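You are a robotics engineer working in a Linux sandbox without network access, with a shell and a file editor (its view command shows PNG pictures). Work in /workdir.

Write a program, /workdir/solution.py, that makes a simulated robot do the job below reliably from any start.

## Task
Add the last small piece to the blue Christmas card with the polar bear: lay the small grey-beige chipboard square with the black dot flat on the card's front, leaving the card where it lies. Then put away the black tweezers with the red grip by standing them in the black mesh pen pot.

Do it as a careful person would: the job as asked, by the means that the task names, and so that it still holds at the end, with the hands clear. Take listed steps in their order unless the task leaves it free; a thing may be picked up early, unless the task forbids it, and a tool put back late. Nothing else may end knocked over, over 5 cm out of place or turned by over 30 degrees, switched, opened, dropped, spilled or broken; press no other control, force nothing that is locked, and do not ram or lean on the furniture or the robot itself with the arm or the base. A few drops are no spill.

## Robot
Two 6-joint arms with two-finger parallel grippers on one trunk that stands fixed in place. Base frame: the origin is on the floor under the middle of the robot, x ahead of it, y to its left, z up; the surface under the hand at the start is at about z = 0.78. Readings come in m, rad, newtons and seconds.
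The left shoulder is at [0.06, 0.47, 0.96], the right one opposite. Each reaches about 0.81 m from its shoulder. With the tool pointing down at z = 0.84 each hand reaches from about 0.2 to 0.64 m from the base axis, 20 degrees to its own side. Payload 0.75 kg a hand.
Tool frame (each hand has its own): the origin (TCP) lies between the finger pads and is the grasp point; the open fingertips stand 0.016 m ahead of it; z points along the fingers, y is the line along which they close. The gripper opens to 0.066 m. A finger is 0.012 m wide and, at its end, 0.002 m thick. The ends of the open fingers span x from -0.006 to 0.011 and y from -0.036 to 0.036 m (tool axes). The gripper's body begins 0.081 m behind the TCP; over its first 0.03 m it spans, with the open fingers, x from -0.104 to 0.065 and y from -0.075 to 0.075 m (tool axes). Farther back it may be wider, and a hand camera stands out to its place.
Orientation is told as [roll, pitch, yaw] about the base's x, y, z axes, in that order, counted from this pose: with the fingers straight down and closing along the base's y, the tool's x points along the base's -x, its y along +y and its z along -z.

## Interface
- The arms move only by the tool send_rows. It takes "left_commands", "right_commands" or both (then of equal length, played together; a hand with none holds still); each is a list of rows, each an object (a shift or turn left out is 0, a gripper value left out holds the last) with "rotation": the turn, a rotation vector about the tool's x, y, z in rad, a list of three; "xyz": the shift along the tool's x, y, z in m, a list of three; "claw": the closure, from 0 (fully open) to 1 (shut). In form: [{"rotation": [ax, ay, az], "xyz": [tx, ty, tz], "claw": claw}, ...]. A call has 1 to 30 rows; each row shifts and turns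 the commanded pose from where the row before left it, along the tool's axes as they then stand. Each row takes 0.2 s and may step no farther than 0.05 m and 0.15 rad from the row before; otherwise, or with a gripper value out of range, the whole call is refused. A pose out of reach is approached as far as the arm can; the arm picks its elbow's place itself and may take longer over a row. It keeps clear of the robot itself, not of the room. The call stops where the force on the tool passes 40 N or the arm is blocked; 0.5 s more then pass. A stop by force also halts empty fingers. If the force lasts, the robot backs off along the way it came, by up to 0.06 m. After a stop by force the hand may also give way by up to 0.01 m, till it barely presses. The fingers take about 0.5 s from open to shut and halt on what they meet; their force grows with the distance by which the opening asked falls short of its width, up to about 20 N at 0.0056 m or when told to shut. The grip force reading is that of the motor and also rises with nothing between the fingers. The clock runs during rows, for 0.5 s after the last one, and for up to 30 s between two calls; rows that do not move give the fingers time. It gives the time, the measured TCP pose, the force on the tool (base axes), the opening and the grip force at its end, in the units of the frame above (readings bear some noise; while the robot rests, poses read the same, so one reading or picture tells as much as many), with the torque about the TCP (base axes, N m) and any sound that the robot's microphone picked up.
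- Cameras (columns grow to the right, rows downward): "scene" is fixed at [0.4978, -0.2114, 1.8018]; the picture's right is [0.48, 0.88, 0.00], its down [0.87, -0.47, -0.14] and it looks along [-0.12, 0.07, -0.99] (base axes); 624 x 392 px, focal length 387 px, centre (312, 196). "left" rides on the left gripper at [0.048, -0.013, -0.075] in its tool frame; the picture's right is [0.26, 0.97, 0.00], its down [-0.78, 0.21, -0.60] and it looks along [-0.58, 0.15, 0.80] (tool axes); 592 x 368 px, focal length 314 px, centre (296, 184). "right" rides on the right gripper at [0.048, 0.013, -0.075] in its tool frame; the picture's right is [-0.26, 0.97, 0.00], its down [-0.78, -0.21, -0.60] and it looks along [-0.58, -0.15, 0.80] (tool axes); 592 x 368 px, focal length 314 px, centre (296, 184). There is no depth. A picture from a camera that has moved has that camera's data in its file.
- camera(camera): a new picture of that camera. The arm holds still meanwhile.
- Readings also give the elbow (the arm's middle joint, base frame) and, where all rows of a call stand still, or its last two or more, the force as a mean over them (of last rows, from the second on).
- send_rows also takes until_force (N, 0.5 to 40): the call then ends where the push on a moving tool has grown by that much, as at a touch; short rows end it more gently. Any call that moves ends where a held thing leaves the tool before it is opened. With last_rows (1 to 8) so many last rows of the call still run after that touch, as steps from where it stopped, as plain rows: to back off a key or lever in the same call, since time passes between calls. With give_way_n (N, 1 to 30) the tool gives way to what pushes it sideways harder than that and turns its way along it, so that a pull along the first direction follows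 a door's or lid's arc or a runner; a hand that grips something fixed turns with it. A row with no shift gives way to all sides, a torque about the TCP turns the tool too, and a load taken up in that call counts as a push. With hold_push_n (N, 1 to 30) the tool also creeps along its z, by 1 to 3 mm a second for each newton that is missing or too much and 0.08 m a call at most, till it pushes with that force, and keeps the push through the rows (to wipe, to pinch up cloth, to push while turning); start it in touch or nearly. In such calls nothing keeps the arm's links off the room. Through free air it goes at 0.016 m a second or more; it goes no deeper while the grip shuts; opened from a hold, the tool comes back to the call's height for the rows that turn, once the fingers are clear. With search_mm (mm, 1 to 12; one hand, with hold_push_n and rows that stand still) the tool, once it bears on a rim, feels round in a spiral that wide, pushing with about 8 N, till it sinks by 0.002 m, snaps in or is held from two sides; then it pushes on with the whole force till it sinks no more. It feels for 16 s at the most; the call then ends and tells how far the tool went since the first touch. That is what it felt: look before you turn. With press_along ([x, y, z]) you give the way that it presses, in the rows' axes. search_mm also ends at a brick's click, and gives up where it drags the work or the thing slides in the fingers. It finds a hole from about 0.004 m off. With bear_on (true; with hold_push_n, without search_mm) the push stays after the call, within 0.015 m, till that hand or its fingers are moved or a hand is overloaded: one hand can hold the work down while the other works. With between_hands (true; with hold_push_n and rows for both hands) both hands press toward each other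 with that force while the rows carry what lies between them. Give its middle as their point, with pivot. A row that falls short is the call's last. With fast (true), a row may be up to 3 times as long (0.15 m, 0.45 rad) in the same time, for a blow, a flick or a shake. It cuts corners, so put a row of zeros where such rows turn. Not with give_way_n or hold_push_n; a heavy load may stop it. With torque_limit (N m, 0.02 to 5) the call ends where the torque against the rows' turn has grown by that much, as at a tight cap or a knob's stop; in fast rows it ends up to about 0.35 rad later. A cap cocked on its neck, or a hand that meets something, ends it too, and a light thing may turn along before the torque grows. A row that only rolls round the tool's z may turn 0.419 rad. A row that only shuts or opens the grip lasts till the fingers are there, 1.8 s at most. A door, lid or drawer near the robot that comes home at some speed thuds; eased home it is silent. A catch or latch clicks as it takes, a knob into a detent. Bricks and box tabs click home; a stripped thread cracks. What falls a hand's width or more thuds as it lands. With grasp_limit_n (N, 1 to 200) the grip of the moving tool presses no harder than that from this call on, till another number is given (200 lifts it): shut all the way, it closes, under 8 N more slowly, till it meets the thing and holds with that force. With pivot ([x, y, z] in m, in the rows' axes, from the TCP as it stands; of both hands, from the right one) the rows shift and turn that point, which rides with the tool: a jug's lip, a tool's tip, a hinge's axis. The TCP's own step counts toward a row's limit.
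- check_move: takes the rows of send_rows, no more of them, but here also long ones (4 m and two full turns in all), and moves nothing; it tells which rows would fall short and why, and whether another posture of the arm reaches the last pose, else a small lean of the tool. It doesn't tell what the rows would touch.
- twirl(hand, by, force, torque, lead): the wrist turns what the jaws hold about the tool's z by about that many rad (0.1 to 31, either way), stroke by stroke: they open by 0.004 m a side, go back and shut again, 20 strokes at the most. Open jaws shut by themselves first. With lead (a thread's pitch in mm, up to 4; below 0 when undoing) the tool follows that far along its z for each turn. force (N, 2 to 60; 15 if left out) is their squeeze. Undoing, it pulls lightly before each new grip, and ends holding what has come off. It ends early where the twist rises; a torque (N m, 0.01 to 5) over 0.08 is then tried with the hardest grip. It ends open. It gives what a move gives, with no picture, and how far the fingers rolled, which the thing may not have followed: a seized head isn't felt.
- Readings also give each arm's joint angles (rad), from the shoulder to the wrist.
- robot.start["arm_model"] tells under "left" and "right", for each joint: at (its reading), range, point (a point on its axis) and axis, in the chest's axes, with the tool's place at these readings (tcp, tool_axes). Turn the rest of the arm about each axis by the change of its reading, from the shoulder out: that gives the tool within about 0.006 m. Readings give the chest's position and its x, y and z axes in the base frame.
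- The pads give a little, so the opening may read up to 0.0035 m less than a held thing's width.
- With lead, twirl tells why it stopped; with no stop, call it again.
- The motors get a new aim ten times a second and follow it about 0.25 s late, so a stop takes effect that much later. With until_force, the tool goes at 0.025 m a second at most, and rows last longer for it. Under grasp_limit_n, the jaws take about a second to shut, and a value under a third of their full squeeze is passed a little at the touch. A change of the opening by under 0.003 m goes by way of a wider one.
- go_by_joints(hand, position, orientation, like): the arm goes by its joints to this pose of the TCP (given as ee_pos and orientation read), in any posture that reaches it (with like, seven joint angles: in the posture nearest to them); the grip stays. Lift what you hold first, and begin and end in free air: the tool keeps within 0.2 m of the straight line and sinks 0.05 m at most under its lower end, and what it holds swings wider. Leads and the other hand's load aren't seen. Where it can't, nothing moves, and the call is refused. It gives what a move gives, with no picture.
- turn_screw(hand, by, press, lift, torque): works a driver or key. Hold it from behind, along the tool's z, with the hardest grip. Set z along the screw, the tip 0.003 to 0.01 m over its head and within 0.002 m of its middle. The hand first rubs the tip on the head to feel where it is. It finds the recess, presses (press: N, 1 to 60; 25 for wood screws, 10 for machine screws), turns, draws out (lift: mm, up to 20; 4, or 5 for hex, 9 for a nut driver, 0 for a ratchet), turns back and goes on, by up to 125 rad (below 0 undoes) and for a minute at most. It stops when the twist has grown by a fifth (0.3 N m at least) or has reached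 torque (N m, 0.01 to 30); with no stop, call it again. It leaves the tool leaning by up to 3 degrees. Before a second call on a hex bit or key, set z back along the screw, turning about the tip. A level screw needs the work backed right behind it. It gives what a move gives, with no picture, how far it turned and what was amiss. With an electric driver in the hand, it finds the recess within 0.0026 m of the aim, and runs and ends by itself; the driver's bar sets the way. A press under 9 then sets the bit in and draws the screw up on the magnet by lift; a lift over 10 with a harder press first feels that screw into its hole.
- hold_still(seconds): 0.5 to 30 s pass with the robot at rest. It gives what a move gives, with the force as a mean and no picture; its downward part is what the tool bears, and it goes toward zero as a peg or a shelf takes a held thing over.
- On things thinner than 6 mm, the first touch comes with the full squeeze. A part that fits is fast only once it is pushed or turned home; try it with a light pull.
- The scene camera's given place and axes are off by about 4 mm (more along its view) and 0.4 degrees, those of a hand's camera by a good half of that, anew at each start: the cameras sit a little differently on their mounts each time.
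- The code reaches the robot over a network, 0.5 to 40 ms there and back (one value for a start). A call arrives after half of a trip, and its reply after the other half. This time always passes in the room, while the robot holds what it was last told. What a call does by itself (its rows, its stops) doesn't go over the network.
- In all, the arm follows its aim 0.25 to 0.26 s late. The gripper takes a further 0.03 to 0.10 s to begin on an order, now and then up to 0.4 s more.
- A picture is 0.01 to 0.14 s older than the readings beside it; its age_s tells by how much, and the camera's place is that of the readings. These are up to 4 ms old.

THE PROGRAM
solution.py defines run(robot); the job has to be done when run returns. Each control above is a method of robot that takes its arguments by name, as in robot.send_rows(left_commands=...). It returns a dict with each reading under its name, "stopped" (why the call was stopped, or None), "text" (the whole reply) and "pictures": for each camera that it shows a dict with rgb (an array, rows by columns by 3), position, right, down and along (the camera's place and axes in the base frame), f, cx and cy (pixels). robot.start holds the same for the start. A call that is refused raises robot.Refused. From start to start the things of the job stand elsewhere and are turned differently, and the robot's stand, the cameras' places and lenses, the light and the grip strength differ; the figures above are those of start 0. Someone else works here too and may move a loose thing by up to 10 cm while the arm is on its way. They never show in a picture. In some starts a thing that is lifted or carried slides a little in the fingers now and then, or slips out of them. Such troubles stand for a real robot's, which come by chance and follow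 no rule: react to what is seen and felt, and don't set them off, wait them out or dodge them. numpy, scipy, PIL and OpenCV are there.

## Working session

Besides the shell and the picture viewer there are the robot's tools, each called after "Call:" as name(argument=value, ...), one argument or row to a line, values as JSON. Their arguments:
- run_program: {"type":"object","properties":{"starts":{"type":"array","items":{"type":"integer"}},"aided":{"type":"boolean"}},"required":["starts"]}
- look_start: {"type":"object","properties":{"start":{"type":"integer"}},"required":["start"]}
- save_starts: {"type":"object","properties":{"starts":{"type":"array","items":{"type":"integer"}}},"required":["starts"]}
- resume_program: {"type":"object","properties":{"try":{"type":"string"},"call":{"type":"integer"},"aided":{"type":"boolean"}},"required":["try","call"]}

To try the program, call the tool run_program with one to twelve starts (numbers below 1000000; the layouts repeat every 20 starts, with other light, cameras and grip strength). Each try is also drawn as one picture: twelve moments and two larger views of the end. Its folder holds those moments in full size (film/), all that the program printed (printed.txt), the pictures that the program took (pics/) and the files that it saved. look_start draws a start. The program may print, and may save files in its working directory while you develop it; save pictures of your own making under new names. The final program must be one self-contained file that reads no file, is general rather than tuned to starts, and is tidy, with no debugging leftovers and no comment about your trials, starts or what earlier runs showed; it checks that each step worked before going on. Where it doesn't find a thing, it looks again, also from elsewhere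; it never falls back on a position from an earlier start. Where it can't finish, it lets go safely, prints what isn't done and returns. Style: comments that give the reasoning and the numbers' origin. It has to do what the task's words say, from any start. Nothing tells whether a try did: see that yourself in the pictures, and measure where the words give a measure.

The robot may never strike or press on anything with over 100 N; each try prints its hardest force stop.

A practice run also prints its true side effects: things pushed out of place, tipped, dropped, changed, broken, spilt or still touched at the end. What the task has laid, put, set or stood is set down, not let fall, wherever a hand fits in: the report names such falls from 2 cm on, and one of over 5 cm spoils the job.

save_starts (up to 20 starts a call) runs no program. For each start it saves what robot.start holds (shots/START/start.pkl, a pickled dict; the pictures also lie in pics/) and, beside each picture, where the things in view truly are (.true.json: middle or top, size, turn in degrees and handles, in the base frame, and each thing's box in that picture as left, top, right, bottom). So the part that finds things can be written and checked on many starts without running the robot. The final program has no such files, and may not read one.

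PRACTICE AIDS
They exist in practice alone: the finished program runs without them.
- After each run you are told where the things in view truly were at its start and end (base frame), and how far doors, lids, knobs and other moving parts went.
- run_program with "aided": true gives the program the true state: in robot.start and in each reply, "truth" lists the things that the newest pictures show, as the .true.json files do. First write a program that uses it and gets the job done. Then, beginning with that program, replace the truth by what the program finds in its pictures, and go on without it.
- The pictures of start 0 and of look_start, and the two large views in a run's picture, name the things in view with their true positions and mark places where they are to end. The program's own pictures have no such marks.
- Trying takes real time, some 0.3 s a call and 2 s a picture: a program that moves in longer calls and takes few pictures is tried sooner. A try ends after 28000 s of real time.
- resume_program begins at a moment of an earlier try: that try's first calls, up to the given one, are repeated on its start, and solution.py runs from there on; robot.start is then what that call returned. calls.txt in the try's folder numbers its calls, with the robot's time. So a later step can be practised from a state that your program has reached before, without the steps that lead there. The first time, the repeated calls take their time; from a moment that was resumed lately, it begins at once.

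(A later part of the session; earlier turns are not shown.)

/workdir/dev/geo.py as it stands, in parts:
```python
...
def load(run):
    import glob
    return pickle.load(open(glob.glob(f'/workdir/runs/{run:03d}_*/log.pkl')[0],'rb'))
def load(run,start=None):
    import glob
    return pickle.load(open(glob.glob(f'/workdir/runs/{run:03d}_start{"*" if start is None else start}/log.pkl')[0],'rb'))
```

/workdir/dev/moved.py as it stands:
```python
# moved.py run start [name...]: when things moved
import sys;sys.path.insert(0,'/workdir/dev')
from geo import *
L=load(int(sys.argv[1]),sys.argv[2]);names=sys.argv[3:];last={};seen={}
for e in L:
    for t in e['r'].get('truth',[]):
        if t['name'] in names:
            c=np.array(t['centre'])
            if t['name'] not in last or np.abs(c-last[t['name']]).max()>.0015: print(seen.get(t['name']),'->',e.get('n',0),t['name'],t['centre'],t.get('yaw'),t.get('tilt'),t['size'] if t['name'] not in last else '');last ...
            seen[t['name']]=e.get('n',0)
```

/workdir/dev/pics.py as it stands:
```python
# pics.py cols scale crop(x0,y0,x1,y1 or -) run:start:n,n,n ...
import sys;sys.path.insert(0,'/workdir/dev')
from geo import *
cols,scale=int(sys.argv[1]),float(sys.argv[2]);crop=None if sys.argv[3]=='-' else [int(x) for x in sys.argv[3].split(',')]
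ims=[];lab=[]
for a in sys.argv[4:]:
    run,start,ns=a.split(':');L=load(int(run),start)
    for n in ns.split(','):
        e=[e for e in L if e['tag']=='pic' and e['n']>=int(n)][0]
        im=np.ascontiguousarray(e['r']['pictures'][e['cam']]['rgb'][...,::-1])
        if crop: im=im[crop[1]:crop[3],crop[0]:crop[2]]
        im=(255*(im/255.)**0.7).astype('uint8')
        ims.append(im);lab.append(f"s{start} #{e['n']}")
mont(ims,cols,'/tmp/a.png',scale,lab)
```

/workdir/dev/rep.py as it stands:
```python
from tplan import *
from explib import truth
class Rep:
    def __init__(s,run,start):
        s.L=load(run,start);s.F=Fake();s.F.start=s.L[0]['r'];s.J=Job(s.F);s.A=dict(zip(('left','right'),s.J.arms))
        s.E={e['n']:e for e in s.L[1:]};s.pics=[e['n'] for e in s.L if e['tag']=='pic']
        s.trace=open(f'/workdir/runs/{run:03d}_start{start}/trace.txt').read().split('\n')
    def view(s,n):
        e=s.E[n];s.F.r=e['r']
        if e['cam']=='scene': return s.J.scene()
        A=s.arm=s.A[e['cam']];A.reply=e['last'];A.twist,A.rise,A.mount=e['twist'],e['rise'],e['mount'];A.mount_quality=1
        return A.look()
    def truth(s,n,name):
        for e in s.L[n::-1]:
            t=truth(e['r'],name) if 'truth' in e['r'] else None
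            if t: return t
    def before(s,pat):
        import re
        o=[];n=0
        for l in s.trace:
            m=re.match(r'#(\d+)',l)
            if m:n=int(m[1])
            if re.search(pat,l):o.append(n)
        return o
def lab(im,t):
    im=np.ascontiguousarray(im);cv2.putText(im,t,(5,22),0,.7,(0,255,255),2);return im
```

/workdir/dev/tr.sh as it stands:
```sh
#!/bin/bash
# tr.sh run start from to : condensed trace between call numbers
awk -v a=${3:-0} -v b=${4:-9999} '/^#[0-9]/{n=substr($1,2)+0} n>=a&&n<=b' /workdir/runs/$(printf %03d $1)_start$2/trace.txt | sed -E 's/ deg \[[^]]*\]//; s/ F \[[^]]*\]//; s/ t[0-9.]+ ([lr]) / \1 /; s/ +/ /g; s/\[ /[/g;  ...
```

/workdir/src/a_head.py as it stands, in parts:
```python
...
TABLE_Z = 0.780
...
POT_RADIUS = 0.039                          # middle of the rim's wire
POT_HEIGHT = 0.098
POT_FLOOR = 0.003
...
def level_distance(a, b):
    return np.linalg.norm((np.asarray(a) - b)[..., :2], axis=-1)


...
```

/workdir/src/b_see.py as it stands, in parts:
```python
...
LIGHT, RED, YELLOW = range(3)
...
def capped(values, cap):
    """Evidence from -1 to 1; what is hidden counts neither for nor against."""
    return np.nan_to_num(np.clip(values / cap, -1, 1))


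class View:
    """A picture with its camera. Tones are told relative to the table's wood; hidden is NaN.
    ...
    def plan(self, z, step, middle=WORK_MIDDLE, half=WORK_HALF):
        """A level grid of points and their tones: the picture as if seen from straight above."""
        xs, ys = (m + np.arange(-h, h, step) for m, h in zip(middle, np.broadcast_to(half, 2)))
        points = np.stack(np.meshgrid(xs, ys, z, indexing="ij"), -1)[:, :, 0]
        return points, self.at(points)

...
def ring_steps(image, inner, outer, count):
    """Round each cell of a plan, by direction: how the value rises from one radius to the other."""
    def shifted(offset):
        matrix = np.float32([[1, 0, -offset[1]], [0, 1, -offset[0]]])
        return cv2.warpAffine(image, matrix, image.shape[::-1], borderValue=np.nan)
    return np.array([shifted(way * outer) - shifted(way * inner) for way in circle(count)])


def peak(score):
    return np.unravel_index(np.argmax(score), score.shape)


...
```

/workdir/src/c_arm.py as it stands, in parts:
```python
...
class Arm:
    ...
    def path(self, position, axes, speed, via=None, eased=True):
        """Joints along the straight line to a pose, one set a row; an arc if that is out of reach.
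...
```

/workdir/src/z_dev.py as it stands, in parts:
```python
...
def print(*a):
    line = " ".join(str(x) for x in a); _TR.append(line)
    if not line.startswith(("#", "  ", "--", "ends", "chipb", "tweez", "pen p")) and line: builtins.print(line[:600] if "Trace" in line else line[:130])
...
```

```bash
cd /workdir/dev && cat > tpot3.py <<'E'
from rep import *
C=pickle.load(open('/tmp/potviews.pkl','rb'))
def mk(d):
    v=View.__new__(View);v.__dict__.update(d);return v
def rimscore(view,place,half=.16,step=.001,cap=.9,out=2.5):
    best=None
    for rise in np.arange(-0.014, 0.015, 0.002):
        points, tones = view.plan(TABLE_Z + POT_HEIGHT + rise, step, place, half)
        rim = ring_steps(tones[..., LIGHT], POT_RADIUS / step, POT_RADIUS / step + out, 48)
        s=capped(rim,cap).mean(0)
        best=s if best is None else np.maximum(best,s)
    low=view.plan(TABLE_Z+POT_FLOOR,step,place,half)[1]
    foot=capped(ring_steps(low[..., LIGHT], POT_RADIUS / step - 8, POT_RADIUS / step + 6, 36),.4).mean(0)
    return points,best,cv2.dilate(foot,cv2.getStructuringElement(cv2.MORPH_ELLIPSE,(37,37)))
def one(c):
    run,start,n,d,t,o,_=c;v=mk(d);t0=time.time()
    P,rim,foot=rimscore(v,t);near=level_distance(P,t)<.02
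    s=(3*rim+foot)/4
    return '%d %d %d z%.3f w%.0f'%(run,start,n,v.hand[0][2],o*1e3),rim[near].max(),rim[~near].max(),s[near].max(),s[~near].max(),((P[peak(rim)]-t)[:2]*1e3).round(),time.time()-t0
if __name__=='__main__':
    from multiprocessing import Pool
    cv2.setNumThreads(1)
    with Pool(4) as p:
        for r in p.map(one,[c for c in C if c[5]<.03]): print(r[0],'rim %.2f/%.2f both %.2f/%.2f'%r[1:5],r[5],'%.1fs'%r[6])
E
nproc; python3 tpot3.py
```

```text
2
11 0 130 z0.983 w14 rim 0.57/0.25 both 0.62/0.37 [-3. 10.] 3.8s
11 0 132 z0.904 w14 rim 0.54/0.18 both 0.51/0.27 [-4.  5.] 3.9s
11 1 183 z0.978 w15 rim 0.48/0.24 both 0.50/0.30 [ 8. 10.] 4.2s
11 1 185 z0.898 w15 rim 0.52/0.19 both 0.49/0.26 [2. 9.] 4.4s
11 16 61 z0.978 w14 rim 0.46/0.28 both 0.46/0.29 [0. 1.] 3.8s
11 16 63 z0.899 w14 rim 0.47/0.15 both 0.45/0.21 [0. 0.] 3.7s
11 3 106 z0.977 w15 rim 0.40/0.24 both 0.48/0.33 [-1.  8.] 3.8s
11 3 108 z0.900 w15 rim 0.54/0.17 both 0.53/0.26 [0. 4.] 4.1s
11 5 62 z0.976 w15 rim 0.40/0.28 both 0.45/0.28 [-3. -7.] 3.8s
11 5 64 z0.897 w15 rim 0.52/0.18 both 0.50/0.23 [ 0. -9.] 4.2s
11 8 70 z0.980 w15 rim 0.32/0.28 both 0.43/0.33 [-4. -5.] 4.2s
11 8 72 z0.898 w15 rim 0.52/0.19 both 0.50/0.26 [-1. -5.] 4.1s
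12 0 66 z0.976 w15 rim 0.55/0.27 both 0.57/0.32 [-4. 10.] 4.0s
12 0 68 z0.899 w15 rim 0.50/0.21 both 0.49/0.28 [-5.  5.] 4.0s
12 1 92 z0.980 w14 rim 0.53/0.24 both 0.54/0.30 [ 7. 11.] 3.8s
12 1 94 z0.902 w14 rim 0.51/0.18 both 0.48/0.24 [1. 9.] 3.5s
12 16 56 z0.977 w15 rim 0.35/0.24 both 0.44/0.31 [0. 2.] 3.4s
12 16 58 z0.900 w15 rim 0.44/0.18 both 0.39/0.24 [-1.  0.] 4.1s
12 22 63 z0.977 w15 rim 0.53/0.24 both 0.57/0.32 [4. 1.] 4.3s
12 22 65 z0.898 w15 rim 0.53/0.18 both 0.50/0.25 [ 2. -1.] 3.8s
12 27 108 z0.975 w15 rim 0.43/0.26 both 0.49/0.34 [0. 2.] 4.2s
12 27 110 z0.898 w14 rim 0.47/0.19 both 0.43/0.27 [0. 2.] 3.8s
12 30 58 z0.977 w14 rim 0.33/0.22 both 0.36/0.25 [12. -5.] 3.7s
12 30 60 z1.087 w14 rim 0.48/0.30 both 0.59/0.45 [  0. -14.] 3.9s
12 30 62 z0.897 w14 rim 0.38/0.16 both 0.37/0.22 [ 2. -6.] 4.2s
13 26 102 z0.975 w14 rim 0.54/0.21 both 0.54/0.27 [-8.  6.] 4.0s
13 26 104 z0.898 w14 rim 0.46/0.16 both 0.40/0.24 [-8.  1.] 4.0s
13 26 106 z1.083 w14 rim 0.49/0.40 both 0.53/0.46 [-9.  8.] 3.4s
13 26 108 z0.898 w14 rim 0.54/0.16 both 0.48/0.24 [-8.  0.] 3.8s
13 29 76 z0.980 w15 rim 0.62/0.25 both 0.62/0.32 [-9. -8.] 4.2s
13 29 78 z0.901 w15 rim 0.47/0.20 both 0.41/0.28 [-4. -8.] 3.9s
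13 31 57 z0.975 w15 rim 0.58/0.22 both 0.58/0.28 [-7.  3.] 3.8s
13 31 59 z0.895 w15 rim 0.47/0.17 both 0.41/0.23 [-4. -2.] 3.2s
13 32 61 z0.973 w14 rim 0.59/0.24 both 0.57/0.28 [2. 4.] 3.9s
13 32 63 z0.896 w14 rim 0.47/0.17 both 0.39/0.24 [1. 3.] 4.2s
13 33 80 z0.977 w14 rim 0.57/0.23 both 0.57/0.31 [5. 2.] 4.1s
13 33 82 z0.900 w14 rim 0.39/0.20 both 0.34/0.23 [5. 2.] 4.1s
13 34 67 z0.976 w15 rim 0.47/0.23 both 0.49/0.29 [3. 0.] 3.5s
13 34 69 z0.898 w15 rim 0.44/0.18 both 0.37/0.23 [2. 0.] 3.9s
13 35 150 z0.974 w15 rim 0.61/0.34 both 0.64/0.44 [ 6. -7.] 3.7s
13 35 152 z0.898 w14 rim 0.33/0.21 both 0.31/0.24 [ 6. -5.] 4.1s
13 35 154 z1.081 w14 rim 0.56/0.36 both 0.59/0.44 [  4. -13.] 3.6s
13 35 156 z0.897 w14 rim 0.30/0.18 both 0.28/0.23 [ 4. -5.] 2.9s
13 35 158 z0.975 w14 rim 0.60/0.22 both 0.61/0.32 [ 6. -7.] 3.4s
13 35 160 z0.898 w14 rim 0.31/0.17 both 0.28/0.21 [ 8. -5.] 3.7s
13 35 162 z1.083 w14 rim 0.57/0.35 both 0.58/0.41 [  4. -13.] 4.2s
13 35 164 z0.898 w14 rim 0.29/0.19 both 0.28/0.22 [ 6. -5.] 3.6s
13 35 166 z0.975 w14 rim 0.58/0.21 both 0.58/0.30 [ 5. -7.] 2.9s
13 35 168 z0.898 w14 rim 0.34/0.17 both 0.30/0.22 [ 6. -5.] 3.4s
13 35 214 z0.977 w14 rim 0.56/0.23 both 0.56/0.30 [ 5. -6.] 3.6s
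13 35 216 z0.900 w15 rim 0.24/0.18 both 0.24/0.21 [ 8. -7.] 4.1s
13 37 50 z0.974 w15 rim 0.58/0.22 both 0.57/0.30 [-1. -1.] 3.9s
13 37 52 z0.898 w15 rim 0.44/0.18 both 0.38/0.25 [ 0. -3.] 3.9s
14 46 149 z0.966 w15 rim 0.38/0.23 both 0.44/0.28 [-2.  8.] 4.0s
14 46 151 z1.047 w14 rim 0.29/0.27 both 0.39/0.37 [-1. 14.] 3.9s
14 46 153 z0.888 w14 rim 0.50/0.15 both 0.47/0.21 [-4.  3.] 4.0s
14 49 56 z0.972 w15 rim 0.35/0.28 both 0.41/0.31 [-4.  5.] 3.9s
14 49 58 z1.047 w15 rim 0.38/0.25 both 0.46/0.36 [-11.   2.] 3.8s
14 49 60 z0.894 w15 rim 0.42/0.18 both 0.39/0.22 [-3.  0.] 4.2s
14 51 170 z0.978 w14 rim 0.44/0.27 both 0.51/0.31 [-2.  7.] 4.0s
14 51 172 z1.053 w14 rim 0.39/0.27 both 0.42/0.32 [-8.  9.] 3.7s
14 51 174 z0.973 w14 rim 0.41/0.25 both 0.48/0.31 [-2.  6.] 2.9s
14 52 123 z0.970 w14 rim 0.50/0.23 both 0.51/0.28 [2. 2.] 2.5s
14 52 125 z0.890 w14 rim 0.53/0.17 both 0.49/0.25 [0. 0.] 1.9s
14 53 77 z0.975 w14 rim 0.53/0.24 both 0.54/0.29 [ 3. -3.] 1.6s
14 53 79 z0.895 w14 rim 0.51/0.17 both 0.47/0.25 [ 1. -1.] 3.7s
14 54 65 z0.973 w15 rim 0.45/0.23 both 0.54/0.36 [ 4. -2.] 3.7s
14 54 67 z0.896 w15 rim 0.57/0.19 both 0.53/0.25 [ 1. -2.] 2.2s
14 58 119 z0.972 w14 rim 0.44/0.24 both 0.52/0.33 [ 4. -4.] 1.4s
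14 58 121 z0.889 w14 rim 0.56/0.17 both 0.53/0.25 [ 1. -2.] 2.3s
14 59 176 z0.975 w15 rim 0.57/0.27 both 0.57/0.32 [ 0. -8.] 2.9s
14 59 178 z0.894 w15 rim 0.54/0.19 both 0.51/0.25 [ 0. -4.] 2.8s
```

```bash
cd /workdir/dev && cat > jumps.py <<'E'
from rep import *
import glob
for d in sorted(glob.glob('/workdir/runs/*')):
    run,start=int(d.split('/')[-1][:3]),d.split('start')[-1]
    if run<int(sys.argv[1]): continue
    try: L=load(run,start)
    except Exception: continue
    last={};r=L[0]['r']
    for e in L:
        if 'truth' not in e['r']: continue
        if 'left_ee_pos' in e['r']: r=e['r']
        for nm in ('pen pot','tweezers','chipboard square','card front'):
            t=truth(e['r'],nm)
            if not t: continue
            c=np.array(t['centre']);dist=min(np.linalg.norm(c-r[s+'_ee_pos']) for s in('left','right'))
            if nm in last and np.linalg.norm(c-last[nm][0])>.012 and last[nm][1]>.06 and dist>.04:
                print(run,start,e.get('n'),nm,last[nm][0],c,'hand %.2f -> %.2f'%(last[nm][1],dist))
            last[nm]=c,dist
E
python3 jumps.py 2; ls /workdir/runs | wc -l
```

```text
6 3 134 tweezers [ 0.258 -0.464  0.804] [ 0.265 -0.463  0.788] hand 0.30 -> 0.28
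7 2 40 tweezers [ 0.687 -0.189  0.79 ] [ 0.702 -0.14   0.79 ] hand 0.17 -> 0.16
9 5 53 tweezers [ 0.688 -0.305  0.799] [ 0.703 -0.308  0.796] hand 0.23 -> 0.24
13 32 73 pen pot [ 0.414 -0.366  0.829] [ 0.523 -0.257  0.825] hand 0.10 -> 0.16
14 46 72 tweezers [ 0.688 -0.189  0.791] [ 0.687 -0.12   0.79 ] hand 0.16 -> 0.13
59
```

```bash
cd /workdir && for r in 11 12 13 14; do for d in runs/0${r}_*; do s=${d##*start}; dev/tr.sh $r $s | grep -B2 -E "Setback.*(right|tweez|pot)" | grep -v "^--" | grep -vE "find_|shows_in" | sed "s/^/$r.$s /" | cut -c1-165; done; done | grep -v "no hand can"
```

```text
11.0 #19(1) r mv [.378 -.005 .820] err [-0.5 -0.3 -3.4] w35.3/9.0 chipboar[.378, -0.01, 0.8] y29.0 t0
11.0 #20(1) r mv [.367 -.127 .820] err [2. 28.1 -1. ] w17.3/0.1 ! chipboar[.369, -.099, .784] y72.0 t7
11.0 Setback: stopped in row 19 (right hand): the held thing left the tool; the commanded pose is now the measured one
11.0 #84(1) r mv [.691 -.195 .824] err [0.5 -1.3 -3. ] w14.4/14.7 tweezers[.691, -.192, .806] y-105.0 t7
11.0 #85(1) r mv [.394 -.235 .972] err [211.4 19.1 -29.5] w0.0/0.0 ! tweezers[.649, -.187, .791] y-90.0 t1
11.0 Setback: stopped in row 9 (right hand): the held thing left the tool; the commanded pose is now the measured one
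11.1 #72(1) r look w28.1/0.0 
11.1 Setback: the hand does not see the tweezers at the same place as before
11.1 #87(1) r look w28.1/0.1 
11.1 Setback: the hand does not see the tweezers at the same place as before
11.1 #102(1) r look w28.1/0.0 
11.1 Setback: the hand does not see the tweezers at the same place as before
11.1 #133(1) r mv [.684 -.191 .825] err [0.6 0.3 -1.1] w14.8/14.2 tweezers[0.69, -.189, .808] y-103.0 t7
11.1 #134(1) r mv [.361 -.261 .973 ] err [276.8 52.7 -115.6] w0.0/19.0 ! tweezers[.665, -.207, .791] y-109.0 t1
11.1 Setback: stopped in row 9 (right hand): the held thing left the tool; the commanded pose is now the measured one
11.1 #153(1) r look w27.7/0.1 
11.1 Setback: the hand does not see the tweezers at the same place as before
13.32 #67(4) r mv [.407 -.382 .855] err [1.8 0.2 5.3] w14.4/14.4 tweezers[.411, -.398, .849] y-55.0 t76 pen pot[.408, -.374, .831] y-5.0 t3
13.32 #68(1) r open w21.5/0.1 ! tweezers[.405, -.386, .833] y-37.0 t68 pen pot[.411, -0.37, .829] y-4.0 t0
13.32 Setback: the right arm fell short
13.32 #166(1) r mv [.249 -.519 1.0999] err [0.6 2.8 -0.8] w65.9/0.0 
13.32 #176(1) r mv [.249 -.519 1.0999] err [1.9 4.9 -1.3] w65.9/0.1 
13.32 #187(1) r mv [.249 -.519 1.0999] err [-0.4 1.2 -1.1] w65.9/0.0 
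13.32 #215(4) r mv [.709 -.166 .820] err [4.6 -2. -6.3] w26.9/0.1 ! 
13.32 Setback: the right hand is held up on its way
13.35 #109(1) r mv [.685 -.194 .825] err [-0.1 -0.2 2.1] w4.6/0.1 tweezers[.692, -.186, 0.79] y-105.0 t0
13.35 #110(1) r mv [.650 -.323 .868] err [34.1 129.5 -41.3] w0.0/16.1 ! 
13.35 Setback: stopped in row 2 (right hand): the held thing left the tool; the commanded pose is now the measured one
13.35 #168(1) r look w14.4/14.9 
13.35 Setback: the hand does not see the pot
14.46 #74(1) r look w66.0/0.0 
14.46 Setback: the hand does not see the tweezers at the same place as before
14.46 #113(1) r mv [.689 -.133 .829] err [-1. -0.3 -4.7] w14.4/14.3 tweezers[.688, -.122, .805] y-100.0 t2
14.46 #114(1) r mv [.659 -.258 .860] err [27.4 121.9 -27.6] w0.0/16.0 ! tweezers[.683, -.141, .795] y161.0 t180
14.46 Setback: stopped in row 4 (right hand): the held thing left the tool; the commanded pose is now the measured one
14.51 #111(1) r grip w14.6/15.2 
14.51 #112(1) r mv [.693 -.204 .826] err [4.5 0.5 6.3] w0.0/15.8 tweezers[.698, -.175, 0.79] y-103.0 t0
14.51 Setback: the fingers are 0 mm apart and do not hold the tweezers
14.51 #175(1) r mv [.349 -.250 1.05 ] err [-1.5 1.5 2.2] w0.9/0.0 ! tweezers[.342, -.227, .788] y-120.0 t56
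14.51 Setback: stopped in row 12 (right hand): the held thing left the tool; the commanded pose is now the measured one
14.52 #77(4) r mv [.684 -.199 .819] err [-2.5 -1.9 -12.2] w27.9/0.5 ! 
14.52 Setback: the right hand is held up on its way
14.59 #103(1) r grip w14.9/15.0 
14.59 #104(1) r mv [.688 -.192 .825] err [-0.5 -0.1 -3.3] w0.0/13.2 ! tweezers[.694, -0.19, 0.79] y-101.0 t0
14.59 Setback: stopped in row 5 (right hand): the held thing left the tool; the commanded pose is now the measured one
14.59 #136(1) r mv [.690 -.188 .826] err [-0.3 0.9 0.1] w14.5/15.5 tweezers[.698, -.192, .811] y-110.0 t13
14.59 #137(1) r mv [.651 -.314 .869] err [6.3 28.4 -8. ] w0.0/25.6 ! tweezers[.657, -.247, 0.79] y-96.0 t0
14.59 Setback: stopped in row 15 (right hand): the held thing left the tool; the commanded pose is now the measured one
```

```bash
cd /workdir && dev/tr.sh 14 52 55 100 | grep -v "look w" | cut -c1-140 | head -50; python3 dev/moved.py 14 46 "glue bottle" | head -40
```

```text
#55(1) l mv [.376 .015 .817] err [-0.1 0.3 -0.1] w41.4/0.1 
#56(1) l open w66.0/0.0 
#57(1) l mv [.333 .032 .896 ] err [0.3 -0.2 1.2] w66.0/0.0 
 find_square [373.2 16.8 786. ] y249.9
 find_card [384. 2. 780.] y337.0
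#59(1) l mv [.327 .034 0.93 ] err [-1. 2.4 -2.1] w66.0/0.0 
#60(1) l mv [0.25 0.52 1.1001] err [2.5 3.8 0.3] w66.0/0.0 
 find_pot [402. -370. 780.] y0.0
 shows_in_pot False
 find_square [373.2 17.6 786. ] y255.4
 find_card [386. 2. 780.] y340.0
 find_tweezers [682.2 -195.6 786. ] y76.0
#62(1) r mv [.599 -.347 0.93 ] err [-1. -1.4 -6.9] w66.0/0.1 
#63(1) r mv [.625 -.303 .876] err [-0.1 0.3 -2.9] w66.0/0.0 
 find_tweezers [692.6 -200.7 786. ] y72.0
#65(1) r mv [.657 -.265 .845] err [0.7 -0.3 -3.1] w66.0/0.0 
 find_tweezers [691.2 -197. 786. ] y72.0
#66(0) r level twist [-0.9 -0.7 3.7] rise 2.2 w66.0/0.0 
 find_tweezers [688.7 -192.6 786. ] y76.0
#67(1) r open w27.9/0.0 
#69(2) r mv [.684 -.196 .819] err [1.4 0.3 -0.9] w27.9/0.0 
 find_tweezers [691.7 -192. 786. ] y76.0
#72(2) r touch_down to [.687 -.195 .807] err [1.7 -0.3 2.9] w28.2/0.5 
 find_tweezers [688.3 -196.4 786. ] y76.0
#77(4) r mv [.684 -.199 .819] err [-2.5 -1.9 -12.2] w27.9/0.5 ! 
Setback: the right hand is held up on its way
#78(1) r mv [.627 -.296 0.93 ] err [-1.5 -0.2 -9.7] w27.9/0.1 tweezers[.687, -.189, .791] y-103.0 t2
#79(1) r mv [0.25 -0.52 1.1001] err [-0.1 0. -4.8] w27.9/0.1 
#80(1) r open w66.0/0.0 
 find_pot [402. -370. 780.] y0.0
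 shows_in_pot False
 find_square [373.1 17.7 786. ] y255.1
 find_card [386. 2. 780.] y340.0
 find_tweezers [681. -195.7 786. ] y72.0
#82(1) r mv [.598 -.347 0.93 ] err [0.5 -2.3 -0.6] w66.0/0.0 
#83(1) r mv [.624 -.303 .876] err [0.1 -0.2 0. ] w66.0/0.0 
 find_tweezers [691.2 -201. 786. ] y68.0
#85(1) r mv [.656 -.266 .845] err [-0.2 0.2 0.6] w66.0/0.0 
 find_tweezers [690.3 -197.2 786. ] y68.0
#86(0) r level twist [-1.1 -0.9 3.5] rise 2.1 w66.0/0.0 
 find_tweezers [688.2 -193.6 786. ] y72.0
#87(1) r open w26.0/0.2 
#88(1) r mv [.684 -.197 .819] err [0.1 0.4 -0.3] w26.0/0.1 
 find_tweezers [690.2 -192. 786. ] y72.0
#91(2) r mv [.686 -.195 .819] err [0.1 -0.7 -0.3] w26.0/0.0 
 find_tweezers [691.5 -192.5 786. ] y84.0
#94(2) r touch_down to [.687 -.195 .807] err [2.6 1.6 4.4] w26.0/0.0 tweezers[0.69, -0.19, 0.79] y-104.0 t0
 find_tweezers [687.9 -199.9 786. ] y72.0
#97(2) r mv [.684 -.203 .819] err [0.8 -0.7 -0.2] w26.0/0.0 
 find_tweezers [686.8 -201.7 786. ] y72.0
None -> 51 glue bottle [0.73, -0.219, 0.811] 0.0 90 [0.051, 0.051, 0.125]
145 -> 146 glue bottle [0.705, -0.219, 0.812] -4.0 90 
146 -> 147 glue bottle [0.7, -0.219, 0.812] -3.0 90 
```

```bash
cd /workdir; dev/tr.sh 14 46 122 150 | grep -v "look w" | cut -c1-140; grep -n "find_tweezers" -B1 runs/014_start46/trace.txt | grep -o "#[0-9]*" | tr '\n' ' '; python3 - <<'E'
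import sys; sys.path.insert(0,'/workdir/dev')
import os; os.chdir('/workdir/dev')
from rep import *
R=Rep(14,52)
for n in range(68,80):
    e=R.E[n]
    if e['tag']!='pic':
        r=e['r'];print(n,len(e['kw']['right_commands']),np.round(np.sum([c['xyz'] for c in e['kw']['right_commands']],0)*1e3,1),r['right_ee_pos'],r['right_joint angles'],r['right_ft_force'],r['right_width'],r['right_grasp_force'])
E
```

```text
#122(3) r mv [.686 -.136 .857] err [0.1 0.5 1.4] w32.0/0.0 
#123(1) r mv [.649 -.188 0.93 ] err [-3.7 3. -1.3] w32.0/0.1 
#124(1) r mv [.250 -.520 1.1001] err [-3.5 0.7 -4.2] w32.0/0.0 
#125(1) r open w66.0/0.0 
 find_pot [442. -392. 780.] y0.0
 shows_in_pot False
 find_square [378.9 -16.7 780. ] y211.6
 find_card [382. 2. 780.] y120.0
 find_tweezers [671.3 -137. 786. ] y346.0
#127(1) r mv [.498 -.126 0.93 ] err [-1.3 2. 2.7] w66.0/0.1 
#128(1) r mv [.549 -.127 .876] err [-1.2 3.4 1.2] w66.0/0.0 
 find_tweezers [656.2 -141.4 786. ] y346.0
#130(1) r mv [.582 -.136 .845] err [-1.4 -0.3 -0.7] w66.0/0.1 
 find_tweezers [658. -142.5 786. ] y346.0
#131(0) r level twist [-0.7 -1.7 -0.5] rise 4.8 w66.0/0.1 
 find_tweezers [677.3 -147.2 786. ] y346.0
#132(1) r open w26.0/0.1 
#135(3) r mv [.672 -.148 .819] err [-0.9 -0. -1.1] w26.0/0.1 
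 find_tweezers [682.8 -146.3 786. ] y346.0
#138(2) r mv [.677 -.147 .819] err [0.8 0.3 0. ] w26.0/0.2 
 find_tweezers [681.7 -146. 786. ] y346.0
#141(2) r touch_down to [.676 -.147 .807] err [1.4 1.9 1.6] w26.4/1.2 
 find_tweezers [681.2 -146.7 786. ] y346.0
#143(1) r open w15.2/3.4 tweezers[.683, -.139, .795] y165.0 t172
#144(1) r open w15.2/3.6 
#144(2) r grip w15.2/3.6 
#145(1) r open w14.8/14.3 
#145(1) r grip w14.8/14.3 
#146(1) r mv [.677 -.145 .825] err [-2. 0.8 -4.4] w14.8/14.0 tweezers[0.68, -.138, .809] y165.0 t172
#147(1) r mv [.543 -.114 .865] err [2.5 1.6 2.9] w14.8/15.1 tweezers[.542, -.109, .852] y162.0 t137
#148(1) r mv [.471 -.359 .971] err [-0.7 -2.1 -5.6] w14.8/14.8 tweezers[.466, -.367, .961] y-155.0 t111
 find_pot None
#150(1) r mv [.413 -.420 1.05 ] err [-2.3 -0.9 -3.4] w14.4/14.0 tweezers[0.41, -.426, 1.04] y-144.0 t135
#71 #74 #80 #82 #82 #85 #89 #92 #96 #100 #103 #105 #108 #129 #131 #131 #136 #139 #142 68 20 [-38.7   8.8  69.4] [0.683, -0.1935, 0.8158] [0.286, 1.042, 0.0, 0.86, 0.705, 0.757, -1.285] [-25.7, -7.5, 5.6] 0.0279 0.0
69 4 [-15.8 -10.  -15.6] [0.6862, -0.1957, 0.8163] [0.284, 1.042, 0.0, 0.86, 0.698, 0.745, -1.288] [10.8, 2.1, -5.6] 0.0279 0.0
71 16 [27.9  7.8 26.9] [0.6891, -0.1954, 0.808] [0.281, 1.073, 0.0, 0.829, 0.712, 0.749, -1.297] [-11.4, -3.1, 7.8] 0.0282 0.6
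72 2 [-9.4 -2.5 -7.4] [0.6894, -0.1956, 0.8081] [0.281, 1.075, 0.0, 0.827, 0.71, 0.749, -1.295] [-18.2, -4.8, 2.7] 0.0282 0.5
74 10 [ -7.1  -1.4 -16.4] [0.6842, -0.1999, 0.8112] [0.278, 1.047, 0.0, 0.864, 0.707, 0.759, -1.297] [25.3, 7.5, -4.4] 0.0279 0.0
75 8 [1.3 2.1 1.1] [0.683, -0.1999, 0.811] [0.278, 1.045, 0.0, 0.867, 0.707, 0.761, -1.299] [23.7, 6.8, -3.9] 0.0279 0.0
76 8 [1.9 0.7 0.5] [0.6829, -0.2012, 0.8089] [0.276, 1.045, 0.0, 0.874, 0.705, 0.754, -1.3] [18.6, 5.2, -3.7] 0.0279 0.0
77 8 [ 0.5  0.7 -0. ] [0.6818, -0.2017, 0.8079] [0.278, 1.045, 0.0, 0.876, 0.698, 0.757, -1.286] [24.9, 6.3, -4.5] 0.0279 0.5
78 13 [   7.3   -1.9 -161.8] [0.6255, -0.2963, 0.921] [0.122, 0.599, 0.0, 1.326, 0.745, 0.866, -1.428] [22.5, 3.8, -3.8] 0.0279 0.1
79 22 [ 310.9   80.2 -299.3] [0.2499, -0.52, 1.0953] [-0.255, -0.522, 0.0, 1.941, -0.002, 1.737, -0.257] [2.9, 0.6, -9.8] 0.0279 0.1
```

```bash
cd /workdir && for s in 49 53 58 46; do n=$(dev/tr.sh 14 $s | grep -n "find_rim" | tail -2 | head -1 | cut -d: -f1); dev/tr.sh 14 $s | tail -n +$n | head -12 | grep -v "r grip" | cut -c1-150; echo; done; cd dev; python3 - <<'E'
from rep import *
import glob
for d in sorted(glob.glob('/workdir/runs/01[234]*')):
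    run,start=int(d.split('/')[-1][:3]),d.split('start')[-1]
    c=[truth(e['r'],'pen pot') for e in load(run,start) if 'truth' in e['r']];c=[np.array(x['centre']) for x in c if x]
    print(run,start,round(1e3*level_distance(c[0],c[-1])),end='; ')
E
```

```text
 find_rim [336. -240. 782.] y0.0
#61(1) r mv [.329 -.241 .862] err [-2.8 -0.7 -1.3] w14.6/15.5 tweezers[.317, -.247, .851] y-161.0 t68 pen pot[.338, -0.24, .829] y167.0 t0
#62(1) r open w14.9/3.1 tweezers[.317, -.248, 0.85] y-161.0 t68 pen pot[.339, -0.24, .829] y167.0 t0
#63(1) r mv [.329 -.241 .853] err [-0.8 0.1 5.7] w14.8/4.0 tweezers[.318, -.246, .848] y-160.0 t70 pen pot[.339, -.239, 0.83] y167.0 t2
#64(1) r open w18.4/0.1 tweezers[0.32, -.244, .842] y-161.0 t74 pen pot[.341, -.238, .831] y167.0 t3
#65(1) r open w18.4/0.1 
#66(1) r mv [.329 -.241 .975] err [-1.8 -2.6 -0.9] w21.2/0.0 tweezers[.338, -.236, 0.83] y-159.0 t63 pen pot[.342, -.237, .829] y168.0 t0
#67(1) r open w66.1/0.0 
#68(1) r mv [.378 -.229 .975] err [-1.3 -0.7 -2. ] w66.1/0.0 
#69(1) r look w66.1/0.0 
 find_rim [338. -233. 784.] y0.0

 find_rim [394. -298. 780.] y0.0
#80(1) r mv [.386 -.297 .863] err [-0.9 0.6 0.1] w14.5/14.5 tweezers[.375, -.299, .849] y-144.0 t66
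#81(1) r open w14.7/4.8 tweezers[.375, -.299, .848] y-144.0 t66
#82(1) r mv [.386 -.297 .854] err [0.1 -0. 3.4] w14.7/4.5 tweezers[.376, -0.3, .843] y-145.0 t65 pen pot[.394, -.298, 0.83] y166.0 t1
#83(1) r open w18.4/0.1 tweezers[.386, -.292, .832] y-124.0 t92 pen pot[.398, -.298, .829] y167.0 t0
#84(1) r open w18.9/0.1 tweezers[.386, -.292, .832] y-124.0 t90
#85(1) r mv [.386 -.297 .976] err [0.4 -1.3 -0.9] w21.4/0.0 tweezers[.386, -.292, .832] y-127.0 t85 pen pot[.398, -.298, .829] y168.0 t0
#86(1) r open w65.5/0.0 
#87(1) r mv [.435 -.284 .976] err [-0.2 -0.7 -0.9] w65.5/0.0 
#88(1) r look w65.5/0.0 
 find_rim [401. -301. 778.] y0.0

 find_rim [366. -402. 780.] y0.0
#122(1) r mv [.362 -.405 .857] err [1.5 0.2 2.2] w14.4/14.5 tweezers[.349, -0.41, .849] y-147.0 t67 pen pot[.369, -.402, .829] y-132.0 t0
#123(1) r open w14.4/2.9 tweezers[.349, -0.41, .848] y-148.0 t67
#124(1) r mv [.362 -.405 .848] err [2.7 0.8 10.5] w14.4/3.2 tweezers[.351, -.409, .848] y-148.0 t66 pen pot[.369, -.401, .829] y-132.0 t1
#125(1) r open w14.7/0.0 tweezers[.351, -.409, .847] y-150.0 t65 pen pot[0.37, -.401, .829] y-131.0 t1
#126(1) r open w14.7/0.0 
#127(1) r mv [.362 -.405 .970] err [-0. 0.5 0.3] w17.7/0.1 tweezers[.365, -0.4, 0.83] y-135.0 t88 pen pot[0.37, -.401, .829] y-131.0 t0
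#128(1) r open w66.0/0.1 
#129(1) r mv [.406 -.380 .970] err [-0.3 -0.3 -2. ] w66.0/0.0 
#130(1) r look w66.0/0.0 
 find_rim [373. -406. 780.] y0.0

 find_rim [438. -387. 774.] y0.0
#154(1) r mv [.431 -.389 .852] err [-0.9 1.6 4.2] w14.4/13.4 tweezers[.431, -.393, .856] y-152.0 t111 pen pot[.439, -.379, .829] y-120.0 t0
#155(1) r open w14.4/2.5 
#159(4) r mv [.431 -.389 .843] err [2.8 2. 12.2] w14.4/2.9 tweezers[.434, -.392, .855] y-152.0 t112 pen pot[.441, -.379, .829] y-120.0 t1
#160(1) r open w14.4/0.2 
#161(1) r open w14.4/0.1 
#162(1) r mv [.431 -.389 .965] err [-2.8 -5. -2.7] w17.6/0.1 tweezers[.438, -.382, .831] y149.0 t53 pen pot[.441, -.379, .829] y-120.0 t0
#163(1) r open w65.6/0.0 
#164(1) r mv [.467 -.354 .965] err [-3.3 -2. -12.7] w65.6/0.0 
#165(1) r look w65.6/0.0 
 find_rim [439. -373. 774.] y0.0

12 0 2; 12 1 0; 12 16 2; 12 22 1; 12 27 1; 12 30 3; 13 26 6; 13 29 6; 13 31 4; 13 32 167; 13 33 3; 13 34 4; 13 35 21; 13 37 2; 14 46 11; 14 49 4; 14 51 0; 14 52 4; 14 53 5; 14 54 5; 14 58 5; 14 59 6; 
```

```bash
cd /workdir/dev; python3 endst.py "(12,13)" | cut -c1-100; cd ..; for s in 0 22 27; do n=$(dev/tr.sh 12 $s | grep -nE "find_rim|find_pot" | tail -2 | head -1 | cut -d: -f1); dev/tr.sh 12 $s | tail -n +$n | head -7 | grep -v "r grip" | cut -c1-150; echo; done
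```

```text
12 0 held off [  5. -14.] foot 18 top 136 | end off [  6. -21.] foot 1 top 118 cz 0.839 | sq tilt 0 
12 1 held off [ -2. -13.] foot 17 top 134 | end off [-8. -7.] foot -4 top 105 cz 0.831 | sq tilt 0 |
12 16 held off [  0. -17.] foot 14 top 130 | end off [-5. -7.] foot -4 top 106 cz 0.831 | sq tilt 0 
12 22 held off [ -4. -17.] foot 12 top 128 | end off [ -5. -18.] foot 0 top 115 cz 0.837 | sq tilt 0
12 27 held off [  3. -21.] foot 19 top 133 | end off [-4. -8.] foot -4 top 105 cz 0.83 | sq tilt 0 |
12 30 held off [  1. -18.] foot 7 top 118 | end off [-3. -4.] foot -4 top 105 cz 0.83 | sq tilt 0 | 
13 26 held off [  1. -20.] foot 20 top 137 | end off [  2. -23.] foot 2 top 118 cz 0.84 | sq tilt 0 
13 29 held off [  9. -22.] foot 11 top 131 | end off [  5. -10.] foot -4 top 106 cz 0.831 | sq tilt 
13 31 held off [ 14. -19.] foot 10 top 129 | end off [ 4. -6.] foot -4 top 105 cz 0.83 | sq tilt 0 |
13 32 held off [188.  93.] foot 21 top 42 | end off [195.  89.] foot -2 top 30 cz 0.794 | sq tilt 0 
13 33 held off [  9. -22.] foot 8 top 126 | end off [  6. -19.] foot 0 top 115 cz 0.837 | sq tilt 0 
13 34 held off [ -1. -21.] foot 10 top 128 | end off [ 0. -9.] foot -4 top 105 cz 0.831 | sq tilt 1 
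13 35 held off [  0. -23.] foot 6 top 123 | end off [-6. -5.] foot -3 top 105 cz 0.831 | sq tilt 0 |
13 37 held off [  6. -20.] foot 8 top 126 | end off [ -3. -10.] foot -3 top 106 cz 0.831 | sq tilt 0
 find_pot [396. -270. 780.] y0.0
#69(1) r mv [.398 -.274 .865] err [-1.4 -1.5 -1.5] w14.8/13.0 tweezers[.405, -0.29, .857] y-57.0 t72
#70(1) r open w21.6/0.1 tweezers[.409, -.294, .839] y-53.0 t72 pen pot[.401, -.274, .829] y-44.0 t0
#71(1) r mv [.398 -.274 .978] err [-2.9 0.3 -2.4] w21.6/0.1 tweezers[.407, -.295, .839] y-57.0 t71
#72(1) r open w65.9/0.2 
#73(1) r mv [.385 -.225 .978] err [-0.4 -1.5 -2.6] w65.9/0.1 
#74(1) r look w65.9/0.1 

 find_pot [366. -376. 780.] y0.0
#66(1) r mv [.366 -.379 .864] err [0. -1.1 -1.1] w14.7/14.9 tweezers[.361, -.393, 0.85] y-90.0 t68
#67(1) r open w21.6/0.0 tweezers[.361, -.393, .837] y-89.0 t67 pen pot[.366, -.375, .829] y-160.0 t0
#68(1) r mv [.366 -.379 .977] err [-0.9 0.1 -1.9] w21.6/0.0 pen pot[.366, -.375, .829] y-159.0 t0
#69(1) r open w66.0/0.0 
#70(1) r mv [.379 -.331 .977] err [-1.2 -1.2 -0.4] w66.0/0.0 
#71(1) r look w66.0/0.0 

 find_pot [324. -270. 780.] y0.0
#111(1) r mv [.324 -.274 .865] err [-2.7 -3.3 -0.6] w14.3/16.1 tweezers[.327, -.292, .856] y-67.0 t66
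#112(1) r open w21.4/0.0 tweezers[.319, -.279, 0.83] y-51.0 t73 pen pot[.323, -.271, .829] y-122.0 t0
#113(1) r mv [.324 -.274 .978] err [-3.6 -3.5 -4. ] w21.4/0.1 
#114(1) r open w65.7/0.1 
#115(1) r mv [.312 -.225 .978] err [-2.6 -4.3 -4.2] w65.7/0.0 
#116(1) r look w65.7/0.0 
```

```bash
cd /workdir; python3 dev/pics.py 3 0.75 - 14:58:121,130 14:53:79,88 14:49:60,69; ls runs/014_start58/film runs/014_start58 | head -40; python3 - <<'E'
import pickle
L=pickle.load(open('/workdir/runs/014_start58/log.pkl','rb'))
print([ (e['n'],list(e['r'].get('pictures',{}))) for e in L[120:128]])
E
```

```text
runs/014_start58:
calls.txt
film
film.png
log.pkl
pics
printed.txt
solution.py
trace.txt

runs/014_start58/film:
00_0s.png
01_18s.png
02_36s.png
03_50s.png
04_68s.png
05_85s.png
06_103s.png
07_123s.png
08_142s.png
09_171s.png
10_203s.png
11_223s.png
[(120, []), (121, ['right']), (122, []), (123, []), (124, []), (125, []), (126, []), (127, [])]
```

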